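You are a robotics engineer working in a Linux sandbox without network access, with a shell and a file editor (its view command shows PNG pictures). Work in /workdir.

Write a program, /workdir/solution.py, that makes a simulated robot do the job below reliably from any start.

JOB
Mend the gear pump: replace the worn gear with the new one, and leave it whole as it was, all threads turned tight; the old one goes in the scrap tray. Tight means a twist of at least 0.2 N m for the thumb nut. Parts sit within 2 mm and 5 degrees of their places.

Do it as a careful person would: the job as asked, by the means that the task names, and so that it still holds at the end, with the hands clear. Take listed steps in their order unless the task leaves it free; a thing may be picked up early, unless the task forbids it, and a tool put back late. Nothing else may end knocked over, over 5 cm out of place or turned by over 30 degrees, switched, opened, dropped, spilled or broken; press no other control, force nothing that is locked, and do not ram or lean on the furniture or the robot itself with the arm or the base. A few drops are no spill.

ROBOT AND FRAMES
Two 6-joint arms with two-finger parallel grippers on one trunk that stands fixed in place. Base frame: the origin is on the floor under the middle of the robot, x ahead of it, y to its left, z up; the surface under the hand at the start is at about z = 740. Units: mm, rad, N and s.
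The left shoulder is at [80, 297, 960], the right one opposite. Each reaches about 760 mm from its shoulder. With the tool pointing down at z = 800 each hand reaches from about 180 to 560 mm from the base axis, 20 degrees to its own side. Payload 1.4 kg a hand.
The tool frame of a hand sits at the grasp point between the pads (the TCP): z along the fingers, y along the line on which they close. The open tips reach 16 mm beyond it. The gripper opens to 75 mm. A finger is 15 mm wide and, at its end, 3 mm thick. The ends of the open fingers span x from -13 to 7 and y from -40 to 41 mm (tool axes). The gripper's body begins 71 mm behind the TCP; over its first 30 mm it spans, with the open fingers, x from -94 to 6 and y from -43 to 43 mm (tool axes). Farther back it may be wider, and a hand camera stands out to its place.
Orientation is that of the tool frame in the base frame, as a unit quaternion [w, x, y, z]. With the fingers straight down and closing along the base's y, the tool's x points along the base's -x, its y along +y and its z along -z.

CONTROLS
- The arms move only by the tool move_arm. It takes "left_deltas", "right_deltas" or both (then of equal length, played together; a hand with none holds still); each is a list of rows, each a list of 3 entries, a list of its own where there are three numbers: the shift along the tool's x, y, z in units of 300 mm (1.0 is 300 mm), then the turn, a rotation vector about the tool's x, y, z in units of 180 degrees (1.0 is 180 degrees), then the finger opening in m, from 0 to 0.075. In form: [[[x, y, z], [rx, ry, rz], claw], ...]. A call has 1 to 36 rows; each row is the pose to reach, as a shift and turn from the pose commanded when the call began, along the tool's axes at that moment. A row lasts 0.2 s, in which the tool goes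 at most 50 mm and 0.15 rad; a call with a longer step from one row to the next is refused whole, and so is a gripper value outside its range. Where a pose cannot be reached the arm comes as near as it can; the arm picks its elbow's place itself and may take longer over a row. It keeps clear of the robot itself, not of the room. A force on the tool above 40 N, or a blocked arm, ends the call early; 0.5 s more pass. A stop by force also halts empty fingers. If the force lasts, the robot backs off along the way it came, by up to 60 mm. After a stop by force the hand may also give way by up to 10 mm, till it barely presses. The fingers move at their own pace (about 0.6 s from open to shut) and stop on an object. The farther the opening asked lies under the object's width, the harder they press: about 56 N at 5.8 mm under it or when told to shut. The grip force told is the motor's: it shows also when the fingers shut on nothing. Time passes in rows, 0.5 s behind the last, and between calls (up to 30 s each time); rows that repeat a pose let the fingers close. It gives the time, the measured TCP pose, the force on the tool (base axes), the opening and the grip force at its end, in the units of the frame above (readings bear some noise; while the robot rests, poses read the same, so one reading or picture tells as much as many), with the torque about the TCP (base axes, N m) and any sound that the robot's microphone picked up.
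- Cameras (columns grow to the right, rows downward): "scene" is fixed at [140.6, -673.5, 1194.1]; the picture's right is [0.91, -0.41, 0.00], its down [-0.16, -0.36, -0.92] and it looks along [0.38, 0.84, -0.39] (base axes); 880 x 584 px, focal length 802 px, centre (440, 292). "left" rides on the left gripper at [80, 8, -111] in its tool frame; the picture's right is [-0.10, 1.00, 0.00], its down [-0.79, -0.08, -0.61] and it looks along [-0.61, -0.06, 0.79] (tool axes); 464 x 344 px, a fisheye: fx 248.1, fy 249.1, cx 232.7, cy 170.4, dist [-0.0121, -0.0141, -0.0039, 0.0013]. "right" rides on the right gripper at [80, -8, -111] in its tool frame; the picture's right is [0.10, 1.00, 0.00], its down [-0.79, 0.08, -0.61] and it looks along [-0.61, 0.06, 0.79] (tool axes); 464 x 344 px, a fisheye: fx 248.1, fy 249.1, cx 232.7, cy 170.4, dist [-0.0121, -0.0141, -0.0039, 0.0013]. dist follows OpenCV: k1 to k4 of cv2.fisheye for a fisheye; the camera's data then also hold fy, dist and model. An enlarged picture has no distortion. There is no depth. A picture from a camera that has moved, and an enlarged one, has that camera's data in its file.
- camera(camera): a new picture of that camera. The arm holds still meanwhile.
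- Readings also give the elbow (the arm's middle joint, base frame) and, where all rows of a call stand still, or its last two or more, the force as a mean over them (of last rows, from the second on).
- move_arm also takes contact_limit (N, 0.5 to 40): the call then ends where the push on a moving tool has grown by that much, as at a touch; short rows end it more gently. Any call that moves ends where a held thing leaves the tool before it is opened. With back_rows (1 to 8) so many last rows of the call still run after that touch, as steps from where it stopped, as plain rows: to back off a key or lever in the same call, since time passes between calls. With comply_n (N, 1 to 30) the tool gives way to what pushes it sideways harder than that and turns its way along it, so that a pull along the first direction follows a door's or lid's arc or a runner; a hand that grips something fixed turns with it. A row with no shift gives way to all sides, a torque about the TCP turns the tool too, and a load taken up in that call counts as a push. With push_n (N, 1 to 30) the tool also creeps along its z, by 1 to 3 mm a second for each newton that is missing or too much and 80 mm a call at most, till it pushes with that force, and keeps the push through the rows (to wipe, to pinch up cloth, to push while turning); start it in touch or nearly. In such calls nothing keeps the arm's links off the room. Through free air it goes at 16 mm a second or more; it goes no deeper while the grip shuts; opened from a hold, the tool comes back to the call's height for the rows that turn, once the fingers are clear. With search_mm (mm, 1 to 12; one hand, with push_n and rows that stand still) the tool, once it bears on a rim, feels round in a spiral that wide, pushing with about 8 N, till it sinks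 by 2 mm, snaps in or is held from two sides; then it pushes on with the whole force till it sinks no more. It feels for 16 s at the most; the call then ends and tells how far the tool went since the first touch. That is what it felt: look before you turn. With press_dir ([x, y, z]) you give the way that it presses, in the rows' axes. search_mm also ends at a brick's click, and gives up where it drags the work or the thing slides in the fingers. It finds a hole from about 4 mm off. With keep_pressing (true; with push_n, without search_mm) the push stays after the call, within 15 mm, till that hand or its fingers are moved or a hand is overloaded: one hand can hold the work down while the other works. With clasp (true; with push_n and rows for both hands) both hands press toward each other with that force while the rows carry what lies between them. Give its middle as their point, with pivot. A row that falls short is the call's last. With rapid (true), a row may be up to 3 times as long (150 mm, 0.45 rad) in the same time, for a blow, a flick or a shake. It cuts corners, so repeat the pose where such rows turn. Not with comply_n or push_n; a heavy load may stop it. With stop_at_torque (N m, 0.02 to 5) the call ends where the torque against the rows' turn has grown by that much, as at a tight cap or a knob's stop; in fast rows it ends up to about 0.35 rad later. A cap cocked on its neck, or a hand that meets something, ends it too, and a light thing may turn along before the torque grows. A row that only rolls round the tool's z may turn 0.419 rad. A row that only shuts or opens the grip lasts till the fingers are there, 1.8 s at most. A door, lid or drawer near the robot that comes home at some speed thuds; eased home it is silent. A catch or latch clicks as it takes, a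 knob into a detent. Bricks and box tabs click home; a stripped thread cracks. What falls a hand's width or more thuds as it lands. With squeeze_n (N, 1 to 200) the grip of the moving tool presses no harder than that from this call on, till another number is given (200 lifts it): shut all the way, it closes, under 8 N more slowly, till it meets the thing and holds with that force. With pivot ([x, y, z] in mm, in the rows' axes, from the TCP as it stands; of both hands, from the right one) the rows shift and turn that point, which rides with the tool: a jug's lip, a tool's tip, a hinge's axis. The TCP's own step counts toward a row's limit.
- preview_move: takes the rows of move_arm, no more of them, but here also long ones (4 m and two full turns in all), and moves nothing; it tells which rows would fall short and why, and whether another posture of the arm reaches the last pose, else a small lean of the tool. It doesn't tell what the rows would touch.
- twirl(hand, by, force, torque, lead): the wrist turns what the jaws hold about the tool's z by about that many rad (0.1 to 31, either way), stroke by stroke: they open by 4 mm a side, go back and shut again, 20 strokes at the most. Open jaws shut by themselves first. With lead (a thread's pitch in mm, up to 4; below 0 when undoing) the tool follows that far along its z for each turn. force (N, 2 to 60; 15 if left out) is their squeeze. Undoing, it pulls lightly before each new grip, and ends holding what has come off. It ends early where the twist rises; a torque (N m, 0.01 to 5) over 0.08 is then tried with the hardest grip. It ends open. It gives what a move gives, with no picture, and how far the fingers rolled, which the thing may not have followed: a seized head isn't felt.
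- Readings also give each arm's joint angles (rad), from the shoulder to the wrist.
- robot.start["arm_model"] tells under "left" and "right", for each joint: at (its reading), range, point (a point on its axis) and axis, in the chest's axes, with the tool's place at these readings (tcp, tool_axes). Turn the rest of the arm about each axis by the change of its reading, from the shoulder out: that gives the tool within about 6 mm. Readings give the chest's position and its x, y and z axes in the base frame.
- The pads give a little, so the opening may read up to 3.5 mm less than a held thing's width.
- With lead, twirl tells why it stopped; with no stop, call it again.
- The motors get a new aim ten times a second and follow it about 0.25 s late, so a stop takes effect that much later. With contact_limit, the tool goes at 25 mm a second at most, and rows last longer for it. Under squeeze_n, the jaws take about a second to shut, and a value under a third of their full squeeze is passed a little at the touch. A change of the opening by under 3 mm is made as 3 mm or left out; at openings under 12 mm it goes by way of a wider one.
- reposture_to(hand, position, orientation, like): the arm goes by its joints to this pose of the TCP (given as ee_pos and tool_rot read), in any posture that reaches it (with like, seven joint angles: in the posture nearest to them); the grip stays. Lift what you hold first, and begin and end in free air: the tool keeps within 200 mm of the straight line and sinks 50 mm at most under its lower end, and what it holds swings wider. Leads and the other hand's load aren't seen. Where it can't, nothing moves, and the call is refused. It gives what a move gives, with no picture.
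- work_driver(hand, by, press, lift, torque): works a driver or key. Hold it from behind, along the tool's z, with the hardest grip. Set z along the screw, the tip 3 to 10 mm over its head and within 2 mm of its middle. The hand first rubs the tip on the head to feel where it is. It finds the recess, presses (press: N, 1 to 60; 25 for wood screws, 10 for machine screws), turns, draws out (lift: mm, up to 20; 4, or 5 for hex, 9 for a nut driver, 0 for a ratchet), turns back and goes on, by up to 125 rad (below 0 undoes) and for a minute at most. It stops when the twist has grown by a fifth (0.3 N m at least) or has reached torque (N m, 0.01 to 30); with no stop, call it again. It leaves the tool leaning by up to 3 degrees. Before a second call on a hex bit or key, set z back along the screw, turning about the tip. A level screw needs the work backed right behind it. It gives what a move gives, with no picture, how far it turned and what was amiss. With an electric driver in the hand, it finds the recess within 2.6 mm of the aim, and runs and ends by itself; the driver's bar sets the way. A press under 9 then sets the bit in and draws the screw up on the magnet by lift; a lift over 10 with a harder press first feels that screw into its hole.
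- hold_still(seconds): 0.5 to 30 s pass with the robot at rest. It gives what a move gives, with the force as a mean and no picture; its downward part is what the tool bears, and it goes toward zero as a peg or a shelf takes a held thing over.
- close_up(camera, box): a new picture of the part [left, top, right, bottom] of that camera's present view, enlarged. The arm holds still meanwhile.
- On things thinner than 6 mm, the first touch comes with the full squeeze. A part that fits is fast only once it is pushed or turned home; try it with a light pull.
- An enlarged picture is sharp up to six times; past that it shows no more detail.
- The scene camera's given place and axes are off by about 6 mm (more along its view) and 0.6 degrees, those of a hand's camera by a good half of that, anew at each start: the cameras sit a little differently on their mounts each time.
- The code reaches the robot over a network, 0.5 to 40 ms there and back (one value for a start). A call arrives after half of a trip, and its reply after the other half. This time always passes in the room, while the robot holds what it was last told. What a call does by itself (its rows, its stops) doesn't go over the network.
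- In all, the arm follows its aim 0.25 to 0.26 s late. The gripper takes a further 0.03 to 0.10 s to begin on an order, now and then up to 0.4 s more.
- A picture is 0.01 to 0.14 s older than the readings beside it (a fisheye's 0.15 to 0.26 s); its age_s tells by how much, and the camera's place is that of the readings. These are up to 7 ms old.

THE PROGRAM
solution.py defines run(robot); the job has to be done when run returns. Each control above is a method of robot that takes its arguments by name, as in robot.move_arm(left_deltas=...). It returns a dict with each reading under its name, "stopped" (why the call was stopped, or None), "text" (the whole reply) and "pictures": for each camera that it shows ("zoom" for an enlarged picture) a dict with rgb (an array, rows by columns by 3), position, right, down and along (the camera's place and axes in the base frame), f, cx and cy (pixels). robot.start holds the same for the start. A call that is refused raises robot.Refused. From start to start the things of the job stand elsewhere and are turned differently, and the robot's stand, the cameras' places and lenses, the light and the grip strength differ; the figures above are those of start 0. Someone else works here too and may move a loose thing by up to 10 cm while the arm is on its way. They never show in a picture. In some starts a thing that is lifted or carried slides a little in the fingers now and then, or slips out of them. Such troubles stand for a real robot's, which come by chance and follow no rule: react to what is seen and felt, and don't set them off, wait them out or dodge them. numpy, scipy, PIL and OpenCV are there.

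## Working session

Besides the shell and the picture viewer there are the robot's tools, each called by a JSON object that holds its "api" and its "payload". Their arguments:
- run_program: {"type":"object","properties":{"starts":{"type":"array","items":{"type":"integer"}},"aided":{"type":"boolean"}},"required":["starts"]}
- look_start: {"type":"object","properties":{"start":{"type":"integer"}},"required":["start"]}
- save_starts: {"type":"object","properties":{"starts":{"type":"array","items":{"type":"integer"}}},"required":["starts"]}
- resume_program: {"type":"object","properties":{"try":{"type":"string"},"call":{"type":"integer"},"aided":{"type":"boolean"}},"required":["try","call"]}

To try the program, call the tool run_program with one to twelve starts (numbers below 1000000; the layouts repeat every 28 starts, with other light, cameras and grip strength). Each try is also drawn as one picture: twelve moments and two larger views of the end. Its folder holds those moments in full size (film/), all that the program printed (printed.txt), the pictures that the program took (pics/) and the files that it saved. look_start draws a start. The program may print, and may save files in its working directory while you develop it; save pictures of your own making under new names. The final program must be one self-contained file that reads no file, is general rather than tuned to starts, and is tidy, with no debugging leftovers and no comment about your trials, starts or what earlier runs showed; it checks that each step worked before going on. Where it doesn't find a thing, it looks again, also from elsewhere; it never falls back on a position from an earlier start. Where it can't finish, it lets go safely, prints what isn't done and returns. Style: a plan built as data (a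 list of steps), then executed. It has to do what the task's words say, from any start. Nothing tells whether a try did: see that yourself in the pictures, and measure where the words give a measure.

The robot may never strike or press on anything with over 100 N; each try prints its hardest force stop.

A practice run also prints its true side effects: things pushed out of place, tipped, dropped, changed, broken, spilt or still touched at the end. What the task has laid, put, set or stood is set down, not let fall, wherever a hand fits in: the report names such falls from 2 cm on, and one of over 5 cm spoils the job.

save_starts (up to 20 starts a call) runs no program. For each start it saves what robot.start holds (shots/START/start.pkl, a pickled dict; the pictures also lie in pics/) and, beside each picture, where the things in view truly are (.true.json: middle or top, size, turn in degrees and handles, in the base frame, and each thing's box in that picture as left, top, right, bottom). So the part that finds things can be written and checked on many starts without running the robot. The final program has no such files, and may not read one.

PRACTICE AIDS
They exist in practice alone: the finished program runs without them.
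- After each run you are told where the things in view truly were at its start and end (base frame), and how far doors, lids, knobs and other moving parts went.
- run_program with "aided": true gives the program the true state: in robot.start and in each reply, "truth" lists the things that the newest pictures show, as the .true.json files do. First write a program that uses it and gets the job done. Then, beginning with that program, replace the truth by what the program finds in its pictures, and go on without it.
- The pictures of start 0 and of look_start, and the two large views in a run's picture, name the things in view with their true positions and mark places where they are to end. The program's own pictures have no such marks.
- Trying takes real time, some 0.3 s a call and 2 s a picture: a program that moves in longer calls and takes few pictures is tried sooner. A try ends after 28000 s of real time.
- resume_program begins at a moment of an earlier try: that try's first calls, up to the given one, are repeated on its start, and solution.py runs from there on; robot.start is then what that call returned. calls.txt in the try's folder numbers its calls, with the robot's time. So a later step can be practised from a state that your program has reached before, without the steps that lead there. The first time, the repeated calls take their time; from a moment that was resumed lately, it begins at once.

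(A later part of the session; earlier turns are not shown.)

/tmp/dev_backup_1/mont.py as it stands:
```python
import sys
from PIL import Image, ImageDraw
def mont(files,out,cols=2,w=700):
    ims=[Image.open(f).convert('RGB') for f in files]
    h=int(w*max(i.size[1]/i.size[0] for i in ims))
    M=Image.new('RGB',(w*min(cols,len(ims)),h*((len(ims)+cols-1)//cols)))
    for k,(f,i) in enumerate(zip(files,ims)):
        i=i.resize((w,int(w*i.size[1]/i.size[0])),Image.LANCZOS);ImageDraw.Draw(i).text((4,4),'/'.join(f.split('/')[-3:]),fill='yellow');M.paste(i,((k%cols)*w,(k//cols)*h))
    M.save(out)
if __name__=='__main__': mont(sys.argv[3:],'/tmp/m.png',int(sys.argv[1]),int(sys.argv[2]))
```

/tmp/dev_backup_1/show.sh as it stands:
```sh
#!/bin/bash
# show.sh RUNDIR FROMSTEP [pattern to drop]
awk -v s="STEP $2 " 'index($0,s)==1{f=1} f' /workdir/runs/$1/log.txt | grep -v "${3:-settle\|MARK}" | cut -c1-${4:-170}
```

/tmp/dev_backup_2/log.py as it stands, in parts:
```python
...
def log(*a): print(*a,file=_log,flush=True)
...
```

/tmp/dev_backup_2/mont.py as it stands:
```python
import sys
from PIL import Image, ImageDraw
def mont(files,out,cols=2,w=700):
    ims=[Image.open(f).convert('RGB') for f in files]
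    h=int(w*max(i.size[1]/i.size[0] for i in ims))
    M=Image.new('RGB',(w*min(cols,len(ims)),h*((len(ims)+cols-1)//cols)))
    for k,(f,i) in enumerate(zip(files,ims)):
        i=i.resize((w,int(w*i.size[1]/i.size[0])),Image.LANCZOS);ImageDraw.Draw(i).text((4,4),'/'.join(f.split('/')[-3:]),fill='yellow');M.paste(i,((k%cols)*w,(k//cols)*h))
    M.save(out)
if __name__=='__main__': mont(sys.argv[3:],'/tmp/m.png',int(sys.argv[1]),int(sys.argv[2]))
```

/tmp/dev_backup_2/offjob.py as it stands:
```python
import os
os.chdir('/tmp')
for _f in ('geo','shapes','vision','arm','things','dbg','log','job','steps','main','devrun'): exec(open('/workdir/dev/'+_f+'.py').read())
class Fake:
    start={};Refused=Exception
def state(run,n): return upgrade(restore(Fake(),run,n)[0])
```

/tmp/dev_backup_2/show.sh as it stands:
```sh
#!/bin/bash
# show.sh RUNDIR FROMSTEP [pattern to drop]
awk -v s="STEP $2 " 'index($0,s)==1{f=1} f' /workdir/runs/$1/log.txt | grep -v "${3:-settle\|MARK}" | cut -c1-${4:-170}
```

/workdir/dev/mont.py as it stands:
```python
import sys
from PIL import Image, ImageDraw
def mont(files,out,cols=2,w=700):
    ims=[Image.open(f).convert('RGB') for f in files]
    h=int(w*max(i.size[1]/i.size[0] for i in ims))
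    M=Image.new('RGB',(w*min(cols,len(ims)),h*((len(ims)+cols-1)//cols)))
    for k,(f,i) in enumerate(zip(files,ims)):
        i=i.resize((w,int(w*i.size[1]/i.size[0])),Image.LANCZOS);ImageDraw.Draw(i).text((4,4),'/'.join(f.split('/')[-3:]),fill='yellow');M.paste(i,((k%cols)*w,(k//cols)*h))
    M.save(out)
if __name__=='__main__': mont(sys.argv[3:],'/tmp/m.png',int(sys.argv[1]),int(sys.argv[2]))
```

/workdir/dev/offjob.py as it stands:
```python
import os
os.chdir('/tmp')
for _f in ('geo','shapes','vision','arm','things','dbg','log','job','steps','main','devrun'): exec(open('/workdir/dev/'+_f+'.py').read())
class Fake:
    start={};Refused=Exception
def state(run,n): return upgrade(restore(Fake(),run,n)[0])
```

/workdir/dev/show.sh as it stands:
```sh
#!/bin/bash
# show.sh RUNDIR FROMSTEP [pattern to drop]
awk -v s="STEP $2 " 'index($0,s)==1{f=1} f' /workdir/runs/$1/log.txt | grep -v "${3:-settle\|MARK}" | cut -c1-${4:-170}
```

```bash
cd /workdir/dev; ./show.sh 032_start114 10 "settle\|MARK\|colour\|False" 150 | head -70; echo; ./show.sh 032_start116 11 "settle\|MARK\|colour" 150 | head -50
```

```text
STEP 10 tell the worn gear from the sound one call 386 t 863.7
  sight 0.60 588 corr [-0.9 -1.5 -0.3 -0.4  0.2 -0.4]
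  bore (0, -18) 0.58 224 phase 14.9 brown 0.64
  bore (0, 18) 0.58 221 phase 0.0 brown 0.11
STEP 11 take out the worn gear call 389 t 867.9
  sight 0.51 991 corr [0.8 2.7 0.4 0.1 0.1 0.2]
  sight 0.50 981 corr [-0.5 -0.2 -0.  -0.   0.2 -0.1]
  closed on worn gear w 11.5 F [-0.7  0.1 -0.5] [-0.02 -0.04  0.03]
  lifted [-0.3  0.6 12.8  0.   0.2  0.1] [-0.5  1.3 -3.5]
  held worn gear 0.64 188 moved [-1.2  0.4  0.6 -1.1 -0.6 -1.2] tilt 0.8 w 11.5
  down [-1.2 -0.7 -1.4 -0.1  0.2 -0.2] [0.8 0.7 1.6]
  look worn gear True 0.66 279/279 at [388.53 155.5  741.08] tilt 1 yaw 1
STEP 12 put the worn gear in the scrap tray call 420 t 901.8
  look scrap tray True 0.65 331/331 at [ 651.21 -194.2   755.27] tilt 2 yaw 87
  sight 0.79 331 corr [-6.8 -1.2 -8.9 -1.3  3.1  0.2]
  sight 0.61 356 corr [-4.6 -0.4  1.2  0.2  1.4  3. ]
  sight 0.65 356 corr [-0.5  1.2  1.8  0.1 -0.  -2.4]
  direct worn gear cost 1.84 [44.98 30.  ]
  look worn gear True 0.62 268/260 at [375.57 172.63 744.2 ] tilt 3 yaw -2
  look worn gear True 0.65 280/280 at [374.23 171.43 744.36] tilt 3 yaw -3
  closed on worn gear w 11.2 F [-0.9 -2.1  1.1] [0.02 0.01 0.01]
  lifted [-2.2 -4.6  6.3 -1.   0.5 -0.1] [-0.9 -0.4 -3.2]
  sight 0.69 290 corr [ 2.3 -0.6 -0.1 -0.7 -0.7  1.1]
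  held worn gear 0.63 228 moved [ 0.6 -1.  -0.6 -0.1  0.1 -1.9] tilt 0.4 w 11.2
  down [-1.9  0.1 -2.6 -0.1  0.2  0. ] [-10.7  -2.    2.6]
  look worn gear True 0.65 278/282 at [ 633.38 -196.31  743.69] tilt 2 yaw -33
STEP 13 fit the new gear call 464 t 959.3
  sight 0.57 827 corr [ 0.2 -0.7  0.1 -0.2 -0.1 -0.1]
  bore [ 0. 18.] 0.60 222 phase -0.3 brown 0.11
  direct new gear cost 1.23 [15.01 20.  ]
  look new gear True 0.65 270/270 at [468.   410.31 740.56] tilt 1 yaw 59
  look new gear True 0.70 271/271 at [467.88 410.25 740.46] tilt 1 yaw 59
  closed on new gear w 11.2 F [-0.5 -0.8  1.6] [ 0.02  0.02 -0.03]
  lifted [-4.7 -0.8 10.2 -0.3  1.  -0. ] [-2.8 -1.2 -1.5]
   SLIP new gear at [537.84 165.76 826.1 ] since 9.5 from [467.88 410.25 740.46] call 486
TROUBLE the new gear slipped out of the fingers
  sight 0.58 841 corr [-0.1  0.1 -0.8  0.1 -0.1  0.1]
  sight 0.65 822 corr [ 0.  -0.8  1.5  0.1 -0.5 -0.2]
  sight 0.50 856 corr [ 2.5  1.7 -1.4  0.1 -0.2  0.2]
  sight 0.57 863 corr [ 0.9 -3.   0.8 -0.5 -0.2 -0.3]
  fallen new gear 0.25 962 at [532.99 169.59 780.41] tilt 93
TROUBLE the new gear was not found
  sight 0.58 828 corr [-2.6  2.8 -1.4  0.4  0.6  0.1]
  sight 0.63 839 corr [-0.2 -0.7  1.5  0.1 -0.3  0. ]
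  sight 0.48 809 corr [ 2.8  1.5 -1.8 -0.  -0.2  0.2]
  sight 0.57 883 corr [ 0.6 -2.7  0.6 -0.5 -0.1 -0.3]
  fallen new gear 0.24 839 at [535.67 175.84 780.34] tilt 86
  sight 0.58 843 corr [-2.6  2.3 -0.3  0.2  0.6  0.3]
  sight 0.65 820 corr [-0.5 -0.8  1.   0.1 -0.2 -0.2]
  sight 0.50 850 corr [ 2.   1.4 -1.3  0.  -0.1  0.2]
  sight 0.57 861 corr [ 1.7 -2.6  0.3 -0.5 -0.4 -0.2]
  fallen new gear 0.26 1120 at [513.3  158.73 786.82] tilt 114
TROUBLE the new gear was not found
  sight 0.57 821 corr [-2.8  2.3 -1.2  0.3  0.6  0.2]
  sight 0.63 843 corr [-0.4 -0.7  1.8  0.2 -0.3 -0. ]
  sight 0.48 804 corr [ 2.9  1.8 -1.9  0.1 -0.3  0.2]
  sight 0.58 869 corr [-0.3 -2.6  1.1 -0.4  0.1 -0.3]
  fallen new gear 0.24 834 at [535.51 161.14 784.41] tilt 125
  sight 0.59 844 corr [-1.7  2.2 -0.6  0.2  0.4  0.3]
  sight 0.65 820 corr [-0.2 -1.1  1.1  0.1 -0.3 -0.1]
  sight 0.50 857 corr [ 1.6  1.6 -1.1  0.1 -0.1  0.1]
  sight 0.57 861 corr [ 1.3 -2.4 -0.1 -0.5 -0.2 -0.3]
  fallen new gear 0.35 1061 at [531.75 162.73 785.47] tilt 55
  sight 0.46 651 corr [-1.7  3.4 -0.2  0.5  0.2  0.4]
  look new gear True 0.67 169/227 at [542.33 180.42 773.46] tilt 59 yaw -106
  sight 0.51 589 corr [ 0.2  0.5  0.3  0.1 -0.1  0.1]
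  look new gear True 0.71 193/271 at [542.26 180.95 774.1 ] tilt 60 yaw -106
  closed on new gear w 12.9 F [-0.4  1.8  0.2] [-0.24 -0.51 -0.9 ]
  lifted [-0.8  1.2  1.7  0.9  0.9 -1.7] [-1.5  4.5 -7.1]
TROUBLE the new gear did not come up

STEP 11 take out the worn gear call 679 t 1179.7
  relay worn gear by left to [412.  76. 740.] 0 cost 1.19 [-15.01  25.  ] (46, 12, 11, False, 20) goal pitch 25.0
  sight 0.51 962 corr [-1.2  1.4  1.1 -0.   0.4 -0. ]
  sight 0.51 940 corr [-0.3  0.4 -0.2  0.1  0.   0.1]
  closed on worn gear w 11.2 F [0.7 0.5 0.1] [0.04 0.07 0.  ]
  lifted [ 0.2  0.   9.5  0.3  0.4 -0.2] [ 1.3  0.3 -2.9]
   SLIP worn gear at [541.05  98.74 828.28] since 9.0 from [553.49 106.3  751.  ] call 699
TROUBLE the worn gear slipped out of the fingers
  sight 0.56 839 corr [ 1.4 -3.  -1.1 -0.2 -0.4 -0.3]
  sight 0.60 795 corr [-1.1 -0.   0.6  0.4 -0.2  0.3]
  sight 0.52 818 corr [ 2.2  2.1 -0.2 -0.1 -0.1  0.3]
  sight 0.60 650 corr [ 0.7 -3.   0.5  0.1 -0.3 -0.1]
  fallen worn gear 0.32 931 at [529.82 125.7  787.71] tilt 124
  look worn gear False 0.47 307/306 at [679.54 137.92 747.88] tilt 45 yaw -33
  look worn gear False 0.52 245/283 at [642.14   4.32 746.52] tilt 43 yaw 13
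  look worn gear False 0.33 307/306 at [747.19 193.55 776.31] tilt 128 yaw 141
  look worn gear False 0.46 313/312 at [644.75 -25.91 742.47] tilt 41 yaw -17
  look worn gear False 0.49 308/309 at [664.7  246.35 747.53] tilt 46 yaw -15
  look worn gear False 0.45 309/308 at [728.48 -27.75 758.99] tilt 87 yaw -93
  look worn gear False 0.41 307/311 at [381.32 221.28 766.78] tilt 102 yaw -176
  look worn gear False 0.45 308/309 at [620.96 251.3  745.18] tilt 42 yaw 3
  look worn gear False 0.40 311/282 at [ 382.98 -192.15  759.14] tilt 90 yaw -163
  look worn gear False 0.42 312/312 at [322.05 -96.62 762.13] tilt 90 yaw -1
  look worn gear False 0.44 279/311 at [702.   197.43 772.61] tilt 118 yaw -117
  look worn gear True 0.61 230/286 at [473.46 397.72 739.65] tilt 2 yaw 5
STEP 12 put the worn gear in the scrap tray call 746 t 1276.5
  look scrap tray True 0.69 331/331 at [ 620.31 -249.47  731.57] tilt 6 yaw 91
  sight 0.77 331 corr [10.9 -0.8 -0.2  0.3 -3.9  1.2]
  sight 0.61 357 corr [-0.7  0.1  0.3 -0.4 -0.  -1.5]
  sight 0.66 355 corr [-1.   1.   1.5  0.4  0.2 -0.1]
  direct worn gear cost inf [0. 0.]
  relay worn gear by left to [412.  76. 740.] 0 cost 0.77 [-15.01  10.  ] (46, 12, 11, False, 20) goal pitch 8.0
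  look worn gear False 0.75 196/281 at [472.31 402.42 740.69] tilt 2 yaw 6
  look worn gear False 0.74 198/281 at [472.4  402.31 740.41] tilt 2 yaw 6
TROUBLE the worn gear was not seen where it had been
  look worn gear False 0.23 311/313 at [432.01 353.   762.88] tilt 95 yaw -119
  look worn gear False 0.24 310/311 at [660.36 -12.96 744.94] tilt 36 yaw 11
  look worn gear False 0.46 313/313 at [670.24 114.7  740.83] tilt 33 yaw -29
  look worn gear False 0.12 304/306 at [303.61 598.82 762.12] tilt 94 yaw -39
  look worn gear False 0.27 283/282 at [656.51  -2.78 742.36] tilt 33 yaw 13
  look worn gear False 0.24 293/309 at [455.01 363.14 762.78] tilt 94 yaw -144
  look worn gear False 0.48 310/310 at [707.26 191.15 770.21] tilt 114 yaw -106
  look worn gear False 0.33 132/277 at [675.93 -22.96 742.66] tilt 35 yaw -7
  look worn gear False 0.54 310/309 at [681.72 333.27 742.37] tilt 42 yaw -16
  look worn gear False 0.44 283/309 at [324.    74.2  765.19] tilt 93 yaw 11
  look worn gear False 0.54 283/283 at [739.13 -86.04 739.29] tilt 36 yaw 13
  look worn gear False 0.45 282/282 at [323.41  58.51 761.36] tilt 93 yaw 12
  sight 0.58 761 corr [-1.9 -3.5 -0.3 -1.   0.3 -0.5]
  sight 0.59 733 corr [ 0.5  0.2  1.   0.1 -0.2  0.1]
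  sight 0.48 525 corr [-0.7  3.3  1.5  0.4 -0.   0. ]
```

```bash
cd /workdir/runs; ls 032_start112/o | grep fallen | head -12; ls 032_start114/o | grep fallen | head -4;  ls 032_start116/o | grep fallen | head -4; a=$(ls 032_start112/o/*fallen*.jpg | head -4); b=$(ls 032_start114/o/*fallen*.jpg | head -4); c=$(ls 032_start116/o/*worngear*.jpg | head -0; ls 032_start116/o/07*fallen*.jpg | head -4); python ../dev/mont.py 4 380 $a $b $c
```

```text
0223_fallen0.jpg
0223_fallen0.pkl
0223_fallen1.jpg
0223_fallen1.pkl
0223_fallen2.jpg
0223_fallen2.pkl
0223_fallen3.jpg
0223_fallen3.pkl
0324_fallen0.jpg
0324_fallen0.pkl
0324_fallen1.jpg
0324_fallen1.pkl
0505_fallen0.jpg
0505_fallen0.pkl
0505_fallen1.jpg
0505_fallen1.pkl
0464_fallen0.jpg
0464_fallen0.pkl
0464_fallen1.jpg
0464_fallen1.pkl
```

View /tmp/m.png

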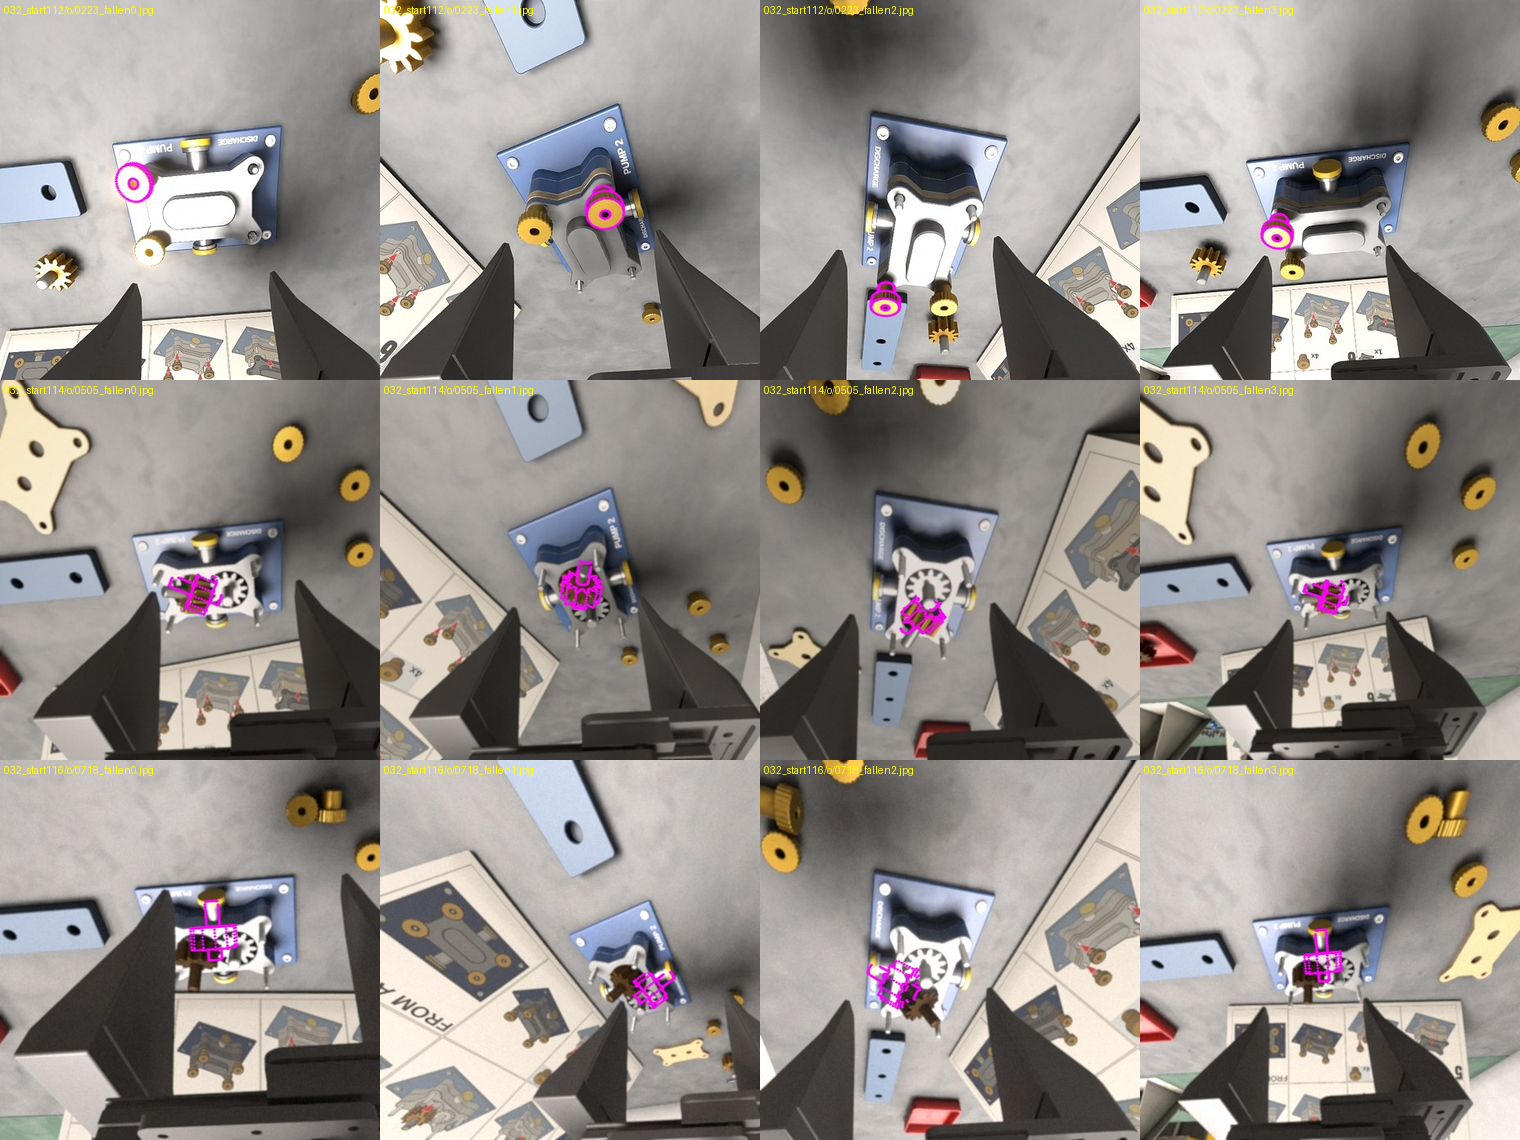

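```bash
cd /workdir/dev; grep -n "SLIP" ../runs/032_start117/log.txt ../runs/032_start109/log.txt | cut -c1-200; ./show.sh 032_start117 8 "MARK\|colour\|sight" 160 | head -24; echo ...; ./show.sh 032_start117 15 "MARK\|colour\|sight" 160 | head -24; echo; ./show.sh 032_start109 16 "MARK\|colour\|sight\|settle" 160 | head -50; cat /tmp/c2.py
```

```text
../runs/032_start117/log.txt:170:   SLIP thumb nut at [535.76 150.35 837.6 ] since 417.1 from [571.73  86.71 804.19] call 246
../runs/032_start117/log.txt:244:   SLIP thumb nut at [558.53 194.59 817.51] since 640.7 from [572.16 180.69 804.31] call 361
../runs/032_start117/log.txt:321:   SLIP cover at [529.57 244.47 844.85] since 8.7 from [545.05 134.27 790.  ] call 491
../runs/032_start109/log.txt:81:   SLIP thumb nut at [475.17  86.23 827.  ] since 275.2 from [473.99  87.77 804.09] call 141
../runs/032_start109/log.txt:138:   SLIP thumb nut at [505.07 135.78 830.63] since 488.8 from [529.23  86.14 804.2 ] call 239
../runs/032_start109/log.txt:276:   SLIP worn gear at [434.64 136.61 791.41] since 10.4 from [502.61 114.1  751.  ] call 459
STEP 8 take off the cover call 469 t 931.0
  relay cover by left to [448. 544. 740.] 0 cost 2.59 [-89.67  25.  ] (18.5, 26, 8.5, False, 20) goal pitch 25.0
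    settle 1 True [-0.5 -0.4 -0.2  0.2  0.2 -0.2] trim [-0.7 -1.  -2.8 -0.   0.3 -0.3]
    settle 0 True [ 0.1 -0.3  0.2 -0.  -0.  -0. ] trim [-0.7 -1.  -2.8 -0.   0.3 -0.3]
    settle 5 False [ 0.3  0.1  1.2 -0.1 -0.1 -0. ] trim [-0.7 -2.2  0.4 -0.2 -0.  -0.3]
  closed on cover w 25.8 F [-4.   1.3  0.1] [-0.16 -0.12 -0.01]
  lifted [ 0.2 -0.4  8.7 -0.1  0.1 -0. ] [ 0.5  0.1 -6.6]
    settle 1 True [ 0.1  0.6 -2.3  0.1 -0.1  0. ] trim [ 1.6 -2.1  5.4 -0.3 -0.4 -0.2]
   STOP left stopped in row 7 (left hand): the held thing left the tool; the commanded pose is now the measured one
   SLIP cover at [529.57 244.47 844.85] since 8.7 from [545.05 134.27 790.  ] call 491
TROUBLE the cover slipped out of the fingers
  look cover False 0.09 383/384 at [400.92 617.01 741.59] tilt 2 yaw 90
  look cover True 0.61 399/402 at [547.25 252.62 749.92] tilt 1 yaw 3
STEP 9 take off the wear plate call 498 t 963.1
  relay wear plate by left to [444. 544. 740.] 0 cost 2.09 [-89.67  20.  ] (5.5, 56, 3.5, False, 20) goal pitch 20.0
    settle 1 True [-0.8  0.7 -2.3  0.1  0.4  0.1] trim [ 1.2 -1.6 -1.8 -0.2 -0.  -0.3]
    settle 0 True [ 0.7  0.9 -0.5 -0.1 -0.1  0.3] trim [ 1.2 -1.6 -1.8 -0.2 -0.  -0.3]
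    settle 1 True [-0.5  0.9  0.2  0.1  0.   0.3] trim [ 0.  -0.4 -2.9 -0.1  0.2 -0. ]
  closed on wear plate w 54.8 F [-2.8  2.1  0.1] [-0.01  0.    0.03]
  lifted [-0.   0.9  8.8  0.1  0.3  0.1] [ 0.   0.8 -2.1]
    settle 1 True [-1.2  0.6 -1.3  0.1  0.3  0.1] trim [ 1.1 -1.4  2.2 -0.2 -0.3 -0. ]
  held wear plate 0.81 289 moved [-0.2 -0.1  0.3  0.1 -0.1 -0.1] tilt 0.7 w 54.8
    settle 1 True [ 0.5  1.4  0.2  0.1 -0.2  0.3] trim [-0.7 -0.6 -2.8 -0.1  0.4  0.2]
  down [-0.5 -0.8 -0.7 -0.   0.4 -0.2] [-1.8 -1.9  1. ]
...
STEP 15 put the cover back call 736 t 1234.2
  direct cover cost 3.06 [-87.2  25. ]
  relay cover by left to [448. 452. 740.] 0 cost 1.82 [-87.2  15. ] (18.5, 26, 8.5, False, 20) goal pitch 15.0
  look cover True 0.50 384/384 at [550.16 249.14 753.04] tilt 1 yaw 3
    settle 0 True [-1.2  0.2 -0.8 -0.1 -0.  -0.3] trim [-0.2 -0.5 -2.6 -0.1  0.2  0.2]
  look cover True 0.51 382/382 at [550.5  248.24 753.66] tilt 1 yaw 3
    settle 0 True [-1.   0.4  0.1  0.1 -0.  -0.1] trim [-0.2 -0.5 -2.6 -0.1  0.2  0.2]
    settle 2 True [-0.4 -0.5  0.1  0.2  0.2 -0.2] trim [-1.9 -0.  -4.3  0.2  0.4  0. ]
  closed on cover w 0.0 F [-1.2  0.8  0.8] [-0.01 -0.01 -0.01]
TROUBLE the fingers missed the cover
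  direct cover cost 3.39 [-87.43  30.  ]
  relay cover by left to [448. 452. 740.] 0 cost 1.89 [-87.43  15.  ] (18.5, 26, 8.5, False, 20) goal pitch 14.0
  look cover True 0.51 383/383 at [550.14 247.69 753.39] tilt 1 yaw 2
    settle 0 True [-0.  -0.6 -1.4 -0.   0.1 -0.1] trim [-1.9 -0.  -4.3  0.2  0.4  0. ]
  look cover True 0.51 382/382 at [550.41 248.08 753.47] tilt 1 yaw 3
    settle 0 True [ 0.8 -0.3  0.5  0.1 -0.3 -0. ] trim [-1.9 -0.  -4.3  0.2  0.4  0. ]
    settle 0 True [ 0.1 -0.6 -0.9  0.1 -0.2 -0.1] trim [-1.9 -0.  -4.3  0.2  0.4  0. ]
  closed on cover w 0.0 F [-3.6  0.2 -0.4] [-0.01 -0.01  0.02]
TROUBLE the fingers missed the cover
  direct cover cost 3.37 [-87.49  30.  ]
  relay cover by left to [448. 452. 740.] 0 cost 1.89 [-87.49  15.  ] (18.5, 26, 8.5, False, 20) goal pitch 14.0
  look cover True 0.50 383/384 at [550.11 247.94 753.51] tilt 1 yaw 3
    settle 0 True [ 0.9 -0.3 -0.8 -0.1 -0.  -0.2] trim [-1.9 -0.  -4.3  0.2  0.4  0. ]
  look cover True 0.51 381/382 at [550.42 248.38 753.5 ] tilt 1 yaw 3

STEP 16 screw on thumb nut 1 call 772 t 1350.8
  direct thumb nut cost inf [0. 0.]
  relay thumb nut by left to [384. 236. 740.] 90 cost 6.12 [-149.77  -20.  ] (19.5, 25, 8, False, 20) goal pitch -27.0
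  look thumb nut False 0.22 151/163 at [505.06  46.17 758.33] tilt 98 yaw 30
  look thumb nut True 0.58 96/96 at [516.61  48.77 743.21] tilt 8 yaw 3
TROUBLE the thumb nut has moved
  direct thumb nut cost 2.07 [-75.  15.]
  look thumb nut False 0.50 38/131 at [537.24  66.13 743.06] tilt 7 yaw 2
  look thumb nut True 0.57 88/114 at [522.63  31.73 737.54] tilt 48 yaw 102
TROUBLE the thumb nut has moved
  direct thumb nut cost inf [0. 0.]
  relay thumb nut by left to [400. 340. 740.] 0 cost 4.85 [-84.68  15.  ] (19.5, 25, 8, False, 20) goal pitch -33.0
  look thumb nut False 0.73 55/100 at [522.61  31.1  736.36] tilt 42 yaw 101
  look thumb nut True 0.66 64/112 at [520.    30.12 739.73] tilt 49 yaw 85
  look thumb nut False 0.84 14/97 at [517.28  30.66 740.31] tilt 49 yaw 86
  look thumb nut False 0.85 5/122 at [524.33  64.32 746.76] tilt 70 yaw -120
TROUBLE the thumb nut was not seen where it had been
  look thumb nut True 0.55 118/130 at [500.39  41.47 756.23] tilt 96 yaw 33
  direct thumb nut cost inf [0. 0.]
TROUBLE neither arm can bring the thumb nut to its place
  direct thumb nut cost inf [0. 0.]
TROUBLE neither arm can bring the thumb nut to its place
  direct thumb nut cost inf [0. 0.]
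TROUBLE neither arm can bring the thumb nut to its place
exec(open('/workdir/dev/offjob.py').read())
import json,glob,re
def loadpic(f):
    j=json.load(open(f[:-4]+'.json'));j['rgb']=np.array(Image.open(f).convert('RGB'));return j
def loadv(f):
    d=pickle.load(open(f,'rb'));S=_shapes()
    v=View(dict(rgb=cv2.imdecode(d['jpg'],1),f=d['focal'][0],fy=d['focal'][1],cx=d['middle'][0],cy=d['middle'][1],dist=d['dist']),d['place'])
    return v,d['frame'],[(S[n],p) for n,p in d['parts']],[(S[n],p) for n,p in d['blockers']]
if __name__=='__main__':
  for d in sorted(glob.glob('/workdir/runs/030_*')):
    pic=loadpic(sorted(glob.glob(d+'/pics/*_left.png'))[2]);v=View(pic,given(pic))
    right, along = unit([-0.098, 0.9952, 0]), unit([-0.6093, -0.06, 0.7907]);m0=pose([80.5, 8, -110.5], np.c_[right, np.cross(along, right), along])
    table=table_colour(v,hand_clouds(v.place@inverse(m0),75))
    files=[f for f in sorted(glob.glob(d+'/o/*.pkl')) if re.search('thumbnut|gear.pkl|cover|wearplate',f)]
    lines=[l for l in open(d+'/log.txt') if re.match('  look (thumb nut|new gear|worn gear|cover|wear plate)',l)]
    print(d[-8:],len(files),len(lines));out=[]
    for f,l in zip(files,lines):
        v,fr,parts,bl=loadv(f);name=re.match('  look (.*?) (True|False)',l).group(1)
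        sh=colour_share([v],table,Thing(name),fr,bl)
        w=l.split();k=w.index('True') if 'True' in w else w.index('False')
        out.append((name.split()[-1][0]+name[0],float(w[k+1]),round(sh,2),int(fr[0,3]),f.split('/')[-1][:4]))
    print('  good',sorted(f'{a}{c:.2f}' for a,b,c,x,n in out if b>=0.66))
    print('  rest',[f'{a} {b:.2f} c{c:.2f} x{x} #{n}' for a,b,c,x,n in out if 0.45<b<0.66])
```

```bash
cd /workdir/runs; a=$(ls 032_start117/o/*cover.jpg | sed -n '2p;3p;4p'); b=$(ls 032_start109/o/07[7-9]*thumbnut.jpg 032_start109/o/08*thumbnut.jpg | head -9); python ../dev/mont.py 4 380 $a $b; ./../dev/show.sh 032_start109 4 "MARK\|colour\|sight\|settle\|stroke\|closed" 160 | sed -n 1,50p
```

```text
STEP 4 take off thumb nut 1 call 87 t 113.6
sweep [  15.   -137.12   82.88]
   SLIP thumb nut at [475.17  86.23 827.  ] since 275.2 from [473.99  87.77 804.09] call 141
TROUBLE the thumb nut slipped out of the fingers
  fallen thumb nut 0.32 448 at [511.88  50.68 757.93] tilt 36
  look thumb nut True 0.54 124/136 at [505.17  39.49 756.08] tilt 97 yaw 29
STEP 5 take off thumb nut 2 call 165 t 310.6
sweep [  30.   -104.41   55.59]
   SLIP thumb nut at [505.07 135.78 830.63] since 488.8 from [529.23  86.14 804.2 ] call 239
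TROUBLE the thumb nut slipped out of the fingers
  fallen thumb nut 0.00 0 at [502.76 132.45 785.  ] tilt 0
  look thumb nut True 0.74 148/148 at [383.62  14.63 750.07] tilt 70 yaw 164
STEP 6 take off thumb nut 3 call 263 t 522.7
sweep [  15.   -119.56   90.44]
  held thumb nut 0.79 107 moved [ 0.8  0.6 -1.3 -0.9 -0.6  0.8] tilt 1.4 w 24.4
  down [-0.4  0.7 -0.9 -0.  -0.   0. ] [-1.9 -0.5  1.7]
STEP 7 take off thumb nut 4 call 321 t 694.4
sweep [  15.   -126.21   93.79]
  held thumb nut 0.79 111 moved [ 2.3  0.3 -1.1 -0.2 -0.7  0.3] tilt 0.4 w 24.8
  down [ 0.1 -0.4 -0.1 -0.2  0.1  0.1] [-2.4 -0.5  0.7]
STEP 8 take off the cover call 377 t 856.5
  relay cover by left to [396. 416. 740.] 0 cost 1.59 [-90.64  15.  ] (18.5, 26, 8.5, False, 20) goal pitch 15.0
  lifted [-0.6 -0.4  8.2  0.1  0.6 -0. ] [-0.4  0.1 -5.5]
  held cover 0.74 244 moved [-0.9  0.   1.2  1.1 -0.7 -0.2] tilt 1.7 w 26.0
  down [-3.1 -1.9 -1.8 -0.1  0.3 -0. ] [2.7 1.5 0. ]
  look cover True 0.70 367/367 at [391.12 415.28 737.57] tilt 1 yaw 105
STEP 9 take off the wear plate call 409 t 894.4
  relay wear plate by left to [412. 548. 740.] 0 cost 1.54 [-90.58  15.  ] (5.5, 56, 3.5, False, 20) goal pitch 15.0
  lifted [0.1 0.2 9.7 0.2 0.2 0.1] [-0.7  0.3 -2.2]
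  held wear plate 0.87 288 moved [-0.2  0.   0.6  0.2  0.1 -0.1] tilt 0.6 w 55.0
  down [-0.1 -0.5  0.7  0.2 -0.  -0.1] [-3.2 -2.8  1.9]
  look wear plate True 0.92 331/331 at [410.24 548.29 740.98] tilt 1 yaw 119
STEP 10 tell the worn gear from the sound one call 437 t 931.6
  bore (0, -18) 0.70 222 phase 14.7 brown 0.45
  bore (0, 18) 0.75 219 phase 0.1 brown -0.10
STEP 11 take out the worn gear call 440 t 938.2
  relay worn gear by left to [364. 160. 740.] 0 cost 0.81 [-44.98  15.  ] (46, 12, 11, False, 20) goal pitch 15.0
  lifted [ 0.9 -0.4 13.8 -0.2 -0.4 -0. ] [ 4.5 -2.4  0.1]
   SLIP worn gear at [434.64 136.61 791.41] since 10.4 from [502.61 114.1  751.  ] call 459
TROUBLE the worn gear slipped out of the fingers
  fallen worn gear 0.27 651 at [485.66 131.58 778.25] tilt 122
  look worn gear True 0.59 305/308 at [400.65 146.79 763.89] tilt 91 yaw -174
STEP 12 put the worn gear in the scrap tray call 483 t 1003.0
  look scrap tray True 0.75 332/332 at [579.98 -59.71 737.49] tilt 2 yaw 91
  direct worn gear cost inf [0. 0.]
  relay worn gear by right to [ 392. -228.  740.] 38 cost 2.52 [-4.81 45.  ] (21, 41, 10, False, 20) goal pitch -8.0
  look worn gear True 0.70 283/282 at [400.36 140.15 765.77] tilt 92 yaw -175
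  look worn gear True 0.75 288/288 at [402.49 138.83 765.63] tilt 91 yaw -176
  lifted [-0.7 -2.1 10.9 -0.8  0.4 -0.1] [-0.3  0.1 -3.7]
  held worn gear 0.78 259 moved [ 1.7  0.1 -0.   0.7  2.2 -0.9] tilt 36.7 w 40.0ls: cannot access '032_start109/o/08*thumbnut.jpg': No such file or directory
```

View /tmp/m.png

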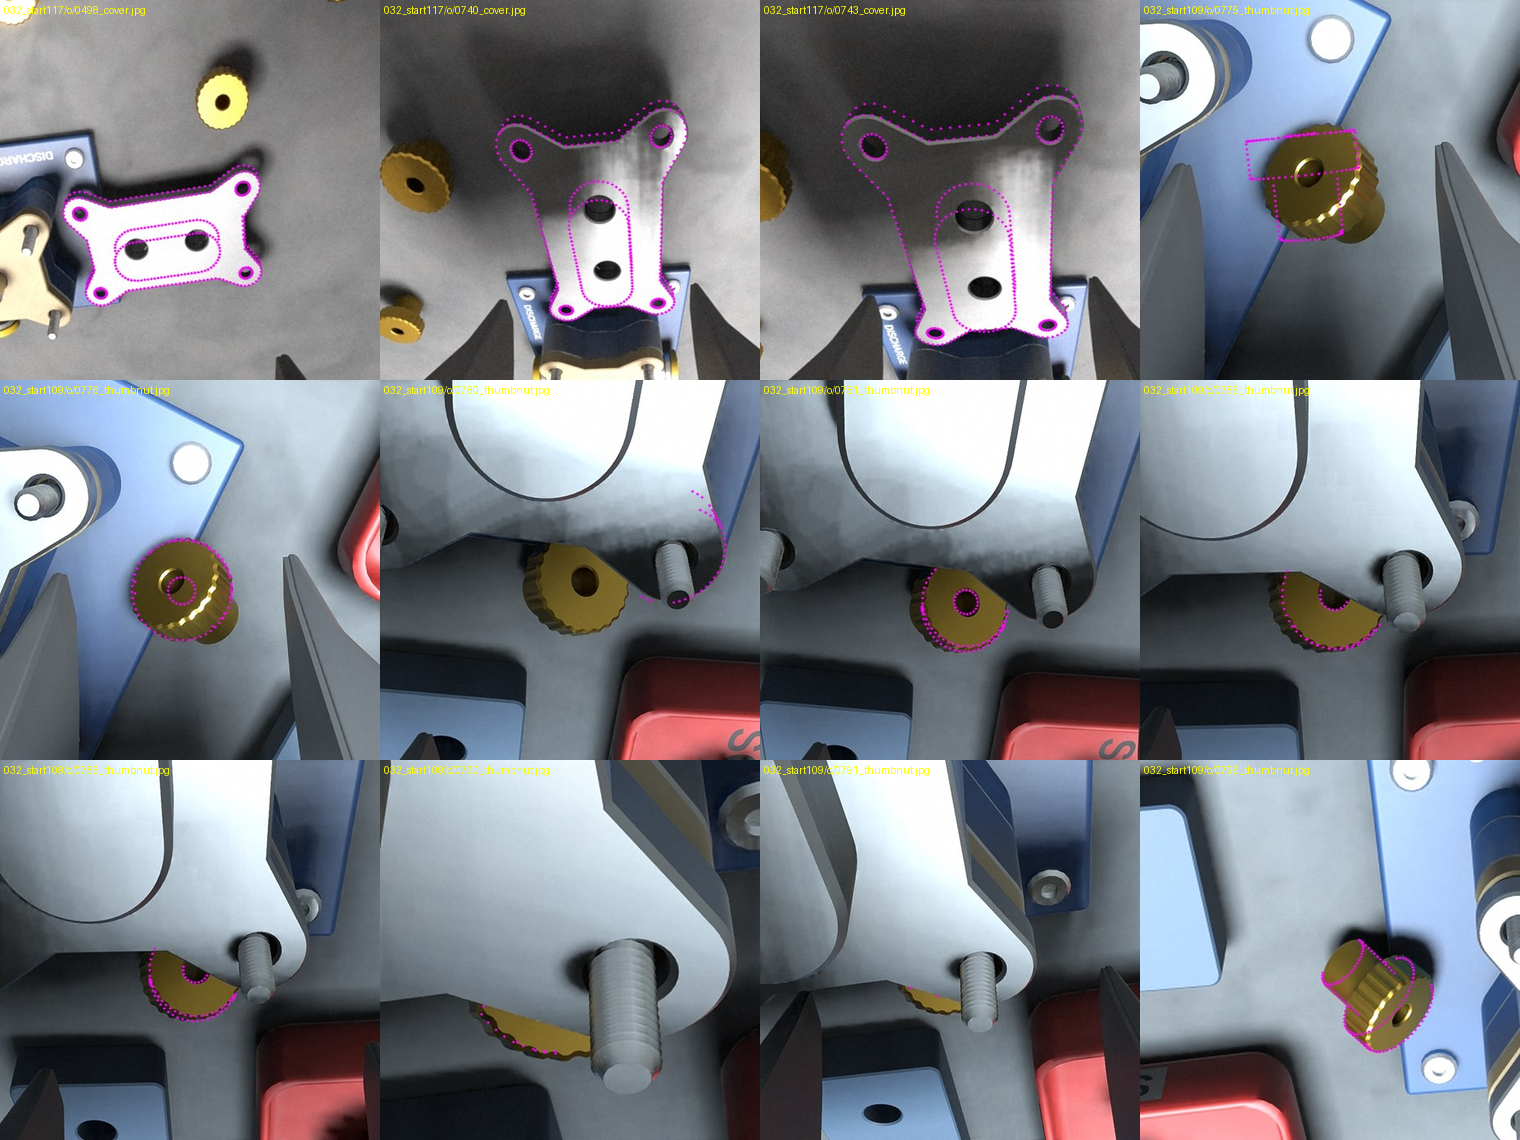

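```bash
cd /workdir/dev; cat > drops.py <<'E'
import sys,glob,re
for run in sys.argv[1:]:
  for d in sorted(glob.glob(f'/workdir/runs/{run}_*'),key=lambda s:int(s.split('start')[-1])):
    L=open(d+'/log.txt').read().split('\n');step=None
    failed='FAILED' in open(d+'/printed.txt').read() or 'Not done' in open(d+'/printed.txt').read()
    for i,l in enumerate(L):
        if l.startswith('STEP'): step=int(l.split()[1])
        m=re.match(r'   SLIP (.*) at \[(.*?)\].*call (\d+)',l)
        if m:
            name=m.group(1);out=[];n=0
            for k in L[i+2:]:
                if k.startswith('STEP') or 'SLIP' in k: break
                a=re.match(rf'  (fallen|look) {name} (True )?(\d\.\d\d).*at \[(.*?)\] tilt (\d+)',k)
                if a and (a.group(1)=='fallen' or not any(o.startswith('look') for o in out)): out.append(f"{a.group(1)} {a.group(3)} z{float(a.group(4).split()[2])-740:.0f} t{a.group(5)}")
                if k.startswith('TROUBLE'): out.append('T:'+' '.join(k.split()[-3:]))
            print(d.split('/')[-1].replace('start',''),'FAIL' if failed else 'ok  ',step,name.split()[-1] if 'gear' not in name else name[:4],'#'+m.group(3),'|','; '.join(out)[:170])
E
python drops.py 023 025 030 032
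```

```text
025_6 ok   11 worn #352 | T:was not found; T:was not found; T:was not found
030_100 FAIL 4 nut #94 | fallen 0.56 z5 t179; look 0.83 z25 t179
030_100 FAIL 6 nut #258 | fallen 0.62 z17 t1; look 0.82 z2 t0
030_100 FAIL 8 cover #390 | fallen 0.51 z12 t5; look 0.67 z3 t5
030_100 FAIL 9 plate #459 | fallen 0.58 z70 t8; look 0.85 z67 t8
030_100 FAIL 11 worn #528 | fallen 0.31 z44 t100; look 0.52 z50 t100; T:the measured one; fallen 0.31 z47 t101; T:the measured one; fallen 0.30 z45 t98; T:the worn gear; fallen 0.31 z44 t99; T:the m
030_101 FAIL 5 nut #152 | fallen 0.56 z4 t179; look 0.81 z27 t180
030_101 FAIL 7 nut #307 | fallen 0.53 z82 t2; look 0.81 z66 t0
030_101 FAIL 7 nut #345 | fallen 0.33 z34 t90; look 0.77 z27 t180
030_101 FAIL 8 cover #390 | fallen 0.49 z76 t8; look 0.71 z68 t9
030_101 FAIL 9 plate #460 | fallen 0.52 z64 t44; T:can't be gripped; fallen 0.51 z65 t44; T:can't be gripped; fallen 0.52 z65 t44; T:can't be gripped; fallen 0.52 z65 t44; T:can't be gripped; fallen
030_102 FAIL 4 nut #238 | fallen 0.35 z77 t142; look 0.52 z97 t143; T:can't be gripped; fallen 0.66 z76 t2; T:not come up; fallen 0.68 z76 t2; T:not come up; fallen 0.13 z53 t57
030_102 FAIL 11 worn #707 | fallen 0.27 z36 t124; look 0.65 z38 t130
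030_103 ok   4 nut #92 | fallen 0.52 z76 t2; look 0.77 z60 t0; T:not come up; fallen 0.62 z76 t0; T:not come up; fallen 0.66 z76 t0; T:not come up; fallen 0.28 z36 t94; T:not come up; fallen 0.40
030_103 ok   5 nut #315 | fallen 0.51 z90 t1; look 0.75 z74 t1
030_103 ok   7 nut #471 | fallen 0.38 z12 t92; look 0.64 z15 t88
030_103 ok   9 plate #544 | fallen 0.53 z3 t0; look 0.77 z-1 t0
030_103 ok   11 worn #615 | fallen 0.27 z55 t93; look 0.63 z21 t90
030_103 ok   12 worn #816 | look 0.59 z34 t122
030_104 FAIL 5 nut #140 | look 0.53 z10 t81
030_104 FAIL 6 nut #257 | fallen 0.61 z82 t1; look 0.83 z2 t0
030_104 FAIL 7 nut #381 | fallen 0.67 z23 t2; look 0.83 z7 t1
030_105 FAIL 4 nut #143 | fallen 0.38 z72 t144; look 0.50 z15 t100
030_106 FAIL 5 nut #278 | fallen 0.18 z29 t157; look 0.70 z10 t71
030_106 FAIL 6 nut #395 | fallen 0.49 z75 t4; look 0.69 z58 t4; T:not come up; fallen 0.31 z63 t142
030_106 FAIL 7 nut #520 | fallen 0.40 z11 t73; look 0.51 z16 t95
030_107 FAIL 4 nut #125 | fallen 0.41 z12 t72; look 0.64 z9 t71
030_107 FAIL 5 nut #201 | fallen 0.63 z90 t1; look 0.77 z75 t1
030_107 FAIL 6 nut #299 | fallen 0.61 z12 t72; look 0.81 z8 t71
030_107 FAIL 7 nut #396 | fallen 0.70 z82 t1; look 0.82 z66 t0
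030_107 FAIL 11 worn #523 | fallen 0.32 z44 t96; look 0.55 z45 t96; T:the measured one; fallen 0.29 z52 t94
032_108 ok   4 nut #121 | fallen 0.33 z61 t45; T:it had been; fallen 0.22 z43 t9; look 0.53 z9 t73
032_108 ok   6 nut #281 | fallen 0.59 z5 t179; T:it had been; fallen 0.66 z5 t179; look 0.76 z27 t180
032_108 ok   9 plate #466 | look 0.85 z2 t1
032_109 FAIL 4 nut #141 | fallen 0.32 z18 t36; look 0.54 z16 t97
032_109 FAIL 5 nut #239 | fallen 0.00 z45 t0; look 0.74 z10 t70
032_109 FAIL 11 worn #459 | fallen 0.27 z38 t122; look 0.59 z24 t91
032_110 ok   7 nut #315 | fallen 0.42 z10 t79; look 0.72 z9 t73
032_110 ok   11 worn #453 | fallen 0.32 z49 t73; T:was not found; fallen 0.36 z49 t72; look 0.64 z42 t70
032_111 ok   14 plate #483 | look 0.84 z13 t9
032_111 ok   15 cover #547 | look 0.66 z1 t3
032_112 FAIL 6 nut #204 | fallen 0.64 z82 t1; look 0.78 z66 t0
032_112 FAIL 7 nut #305 | fallen 0.36 z36 t90; look 0.63 z10 t70
032_112 FAIL 11 worn #409 | fallen 0.44 z48 t45; look 0.57 z32 t46; T:not come up; fallen 0.42 z47 t50; T:not come up; fallen 0.34 z45 t95
032_113 ok   4 nut #94 | fallen 0.68 z19 t72; look 0.80 z15 t72
032_113 ok   5 nut #219 | look 0.67 z11 t72
032_113 ok   6 nut #280 | fallen 0.31 z3 t157; look 0.67 z28 t180
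032_113 ok   11 worn #474 | fallen 0.24 z37 t124; look 0.67 z6 t36
032_113 ok   16 nut #774 | look 0.66 z11 t72
032_114 FAIL 13 new  #486 | fallen 0.25 z40 t93; T:was not found; fallen 0.24 z40 t86; fallen 0.26 z47 t114; T:was not found; fallen 0.24 z44 t125; fallen 0.35 z45 t55; look 0.67 z33 t59; T:not come
032_115 ok   12 worn #397 | look 0.74 z3 t1
032_116 FAIL 6 nut #445 | fallen 0.29 z19 t79; look 0.60 z12 t77
032_116 FAIL 8 cover #549 | fallen 0.43 z74 t3; look 0.69 z66 t3
032_116 FAIL 9 plate #622 | fallen 0.52 z46 t1; look 0.68 z42 t0
032_116 FAIL 11 worn #699 | fallen 0.32 z48 t124; look 0.61 z-0 t2
032_117 FAIL 5 nut #246 | fallen 0.33 z86 t141; look 0.52 z14 t94
032_117 FAIL 6 nut #361 | fallen 0.69 z90 t1; look 0.80 z74 t0
032_117 FAIL 8 cover #491 | look 0.61 z10 t1
```

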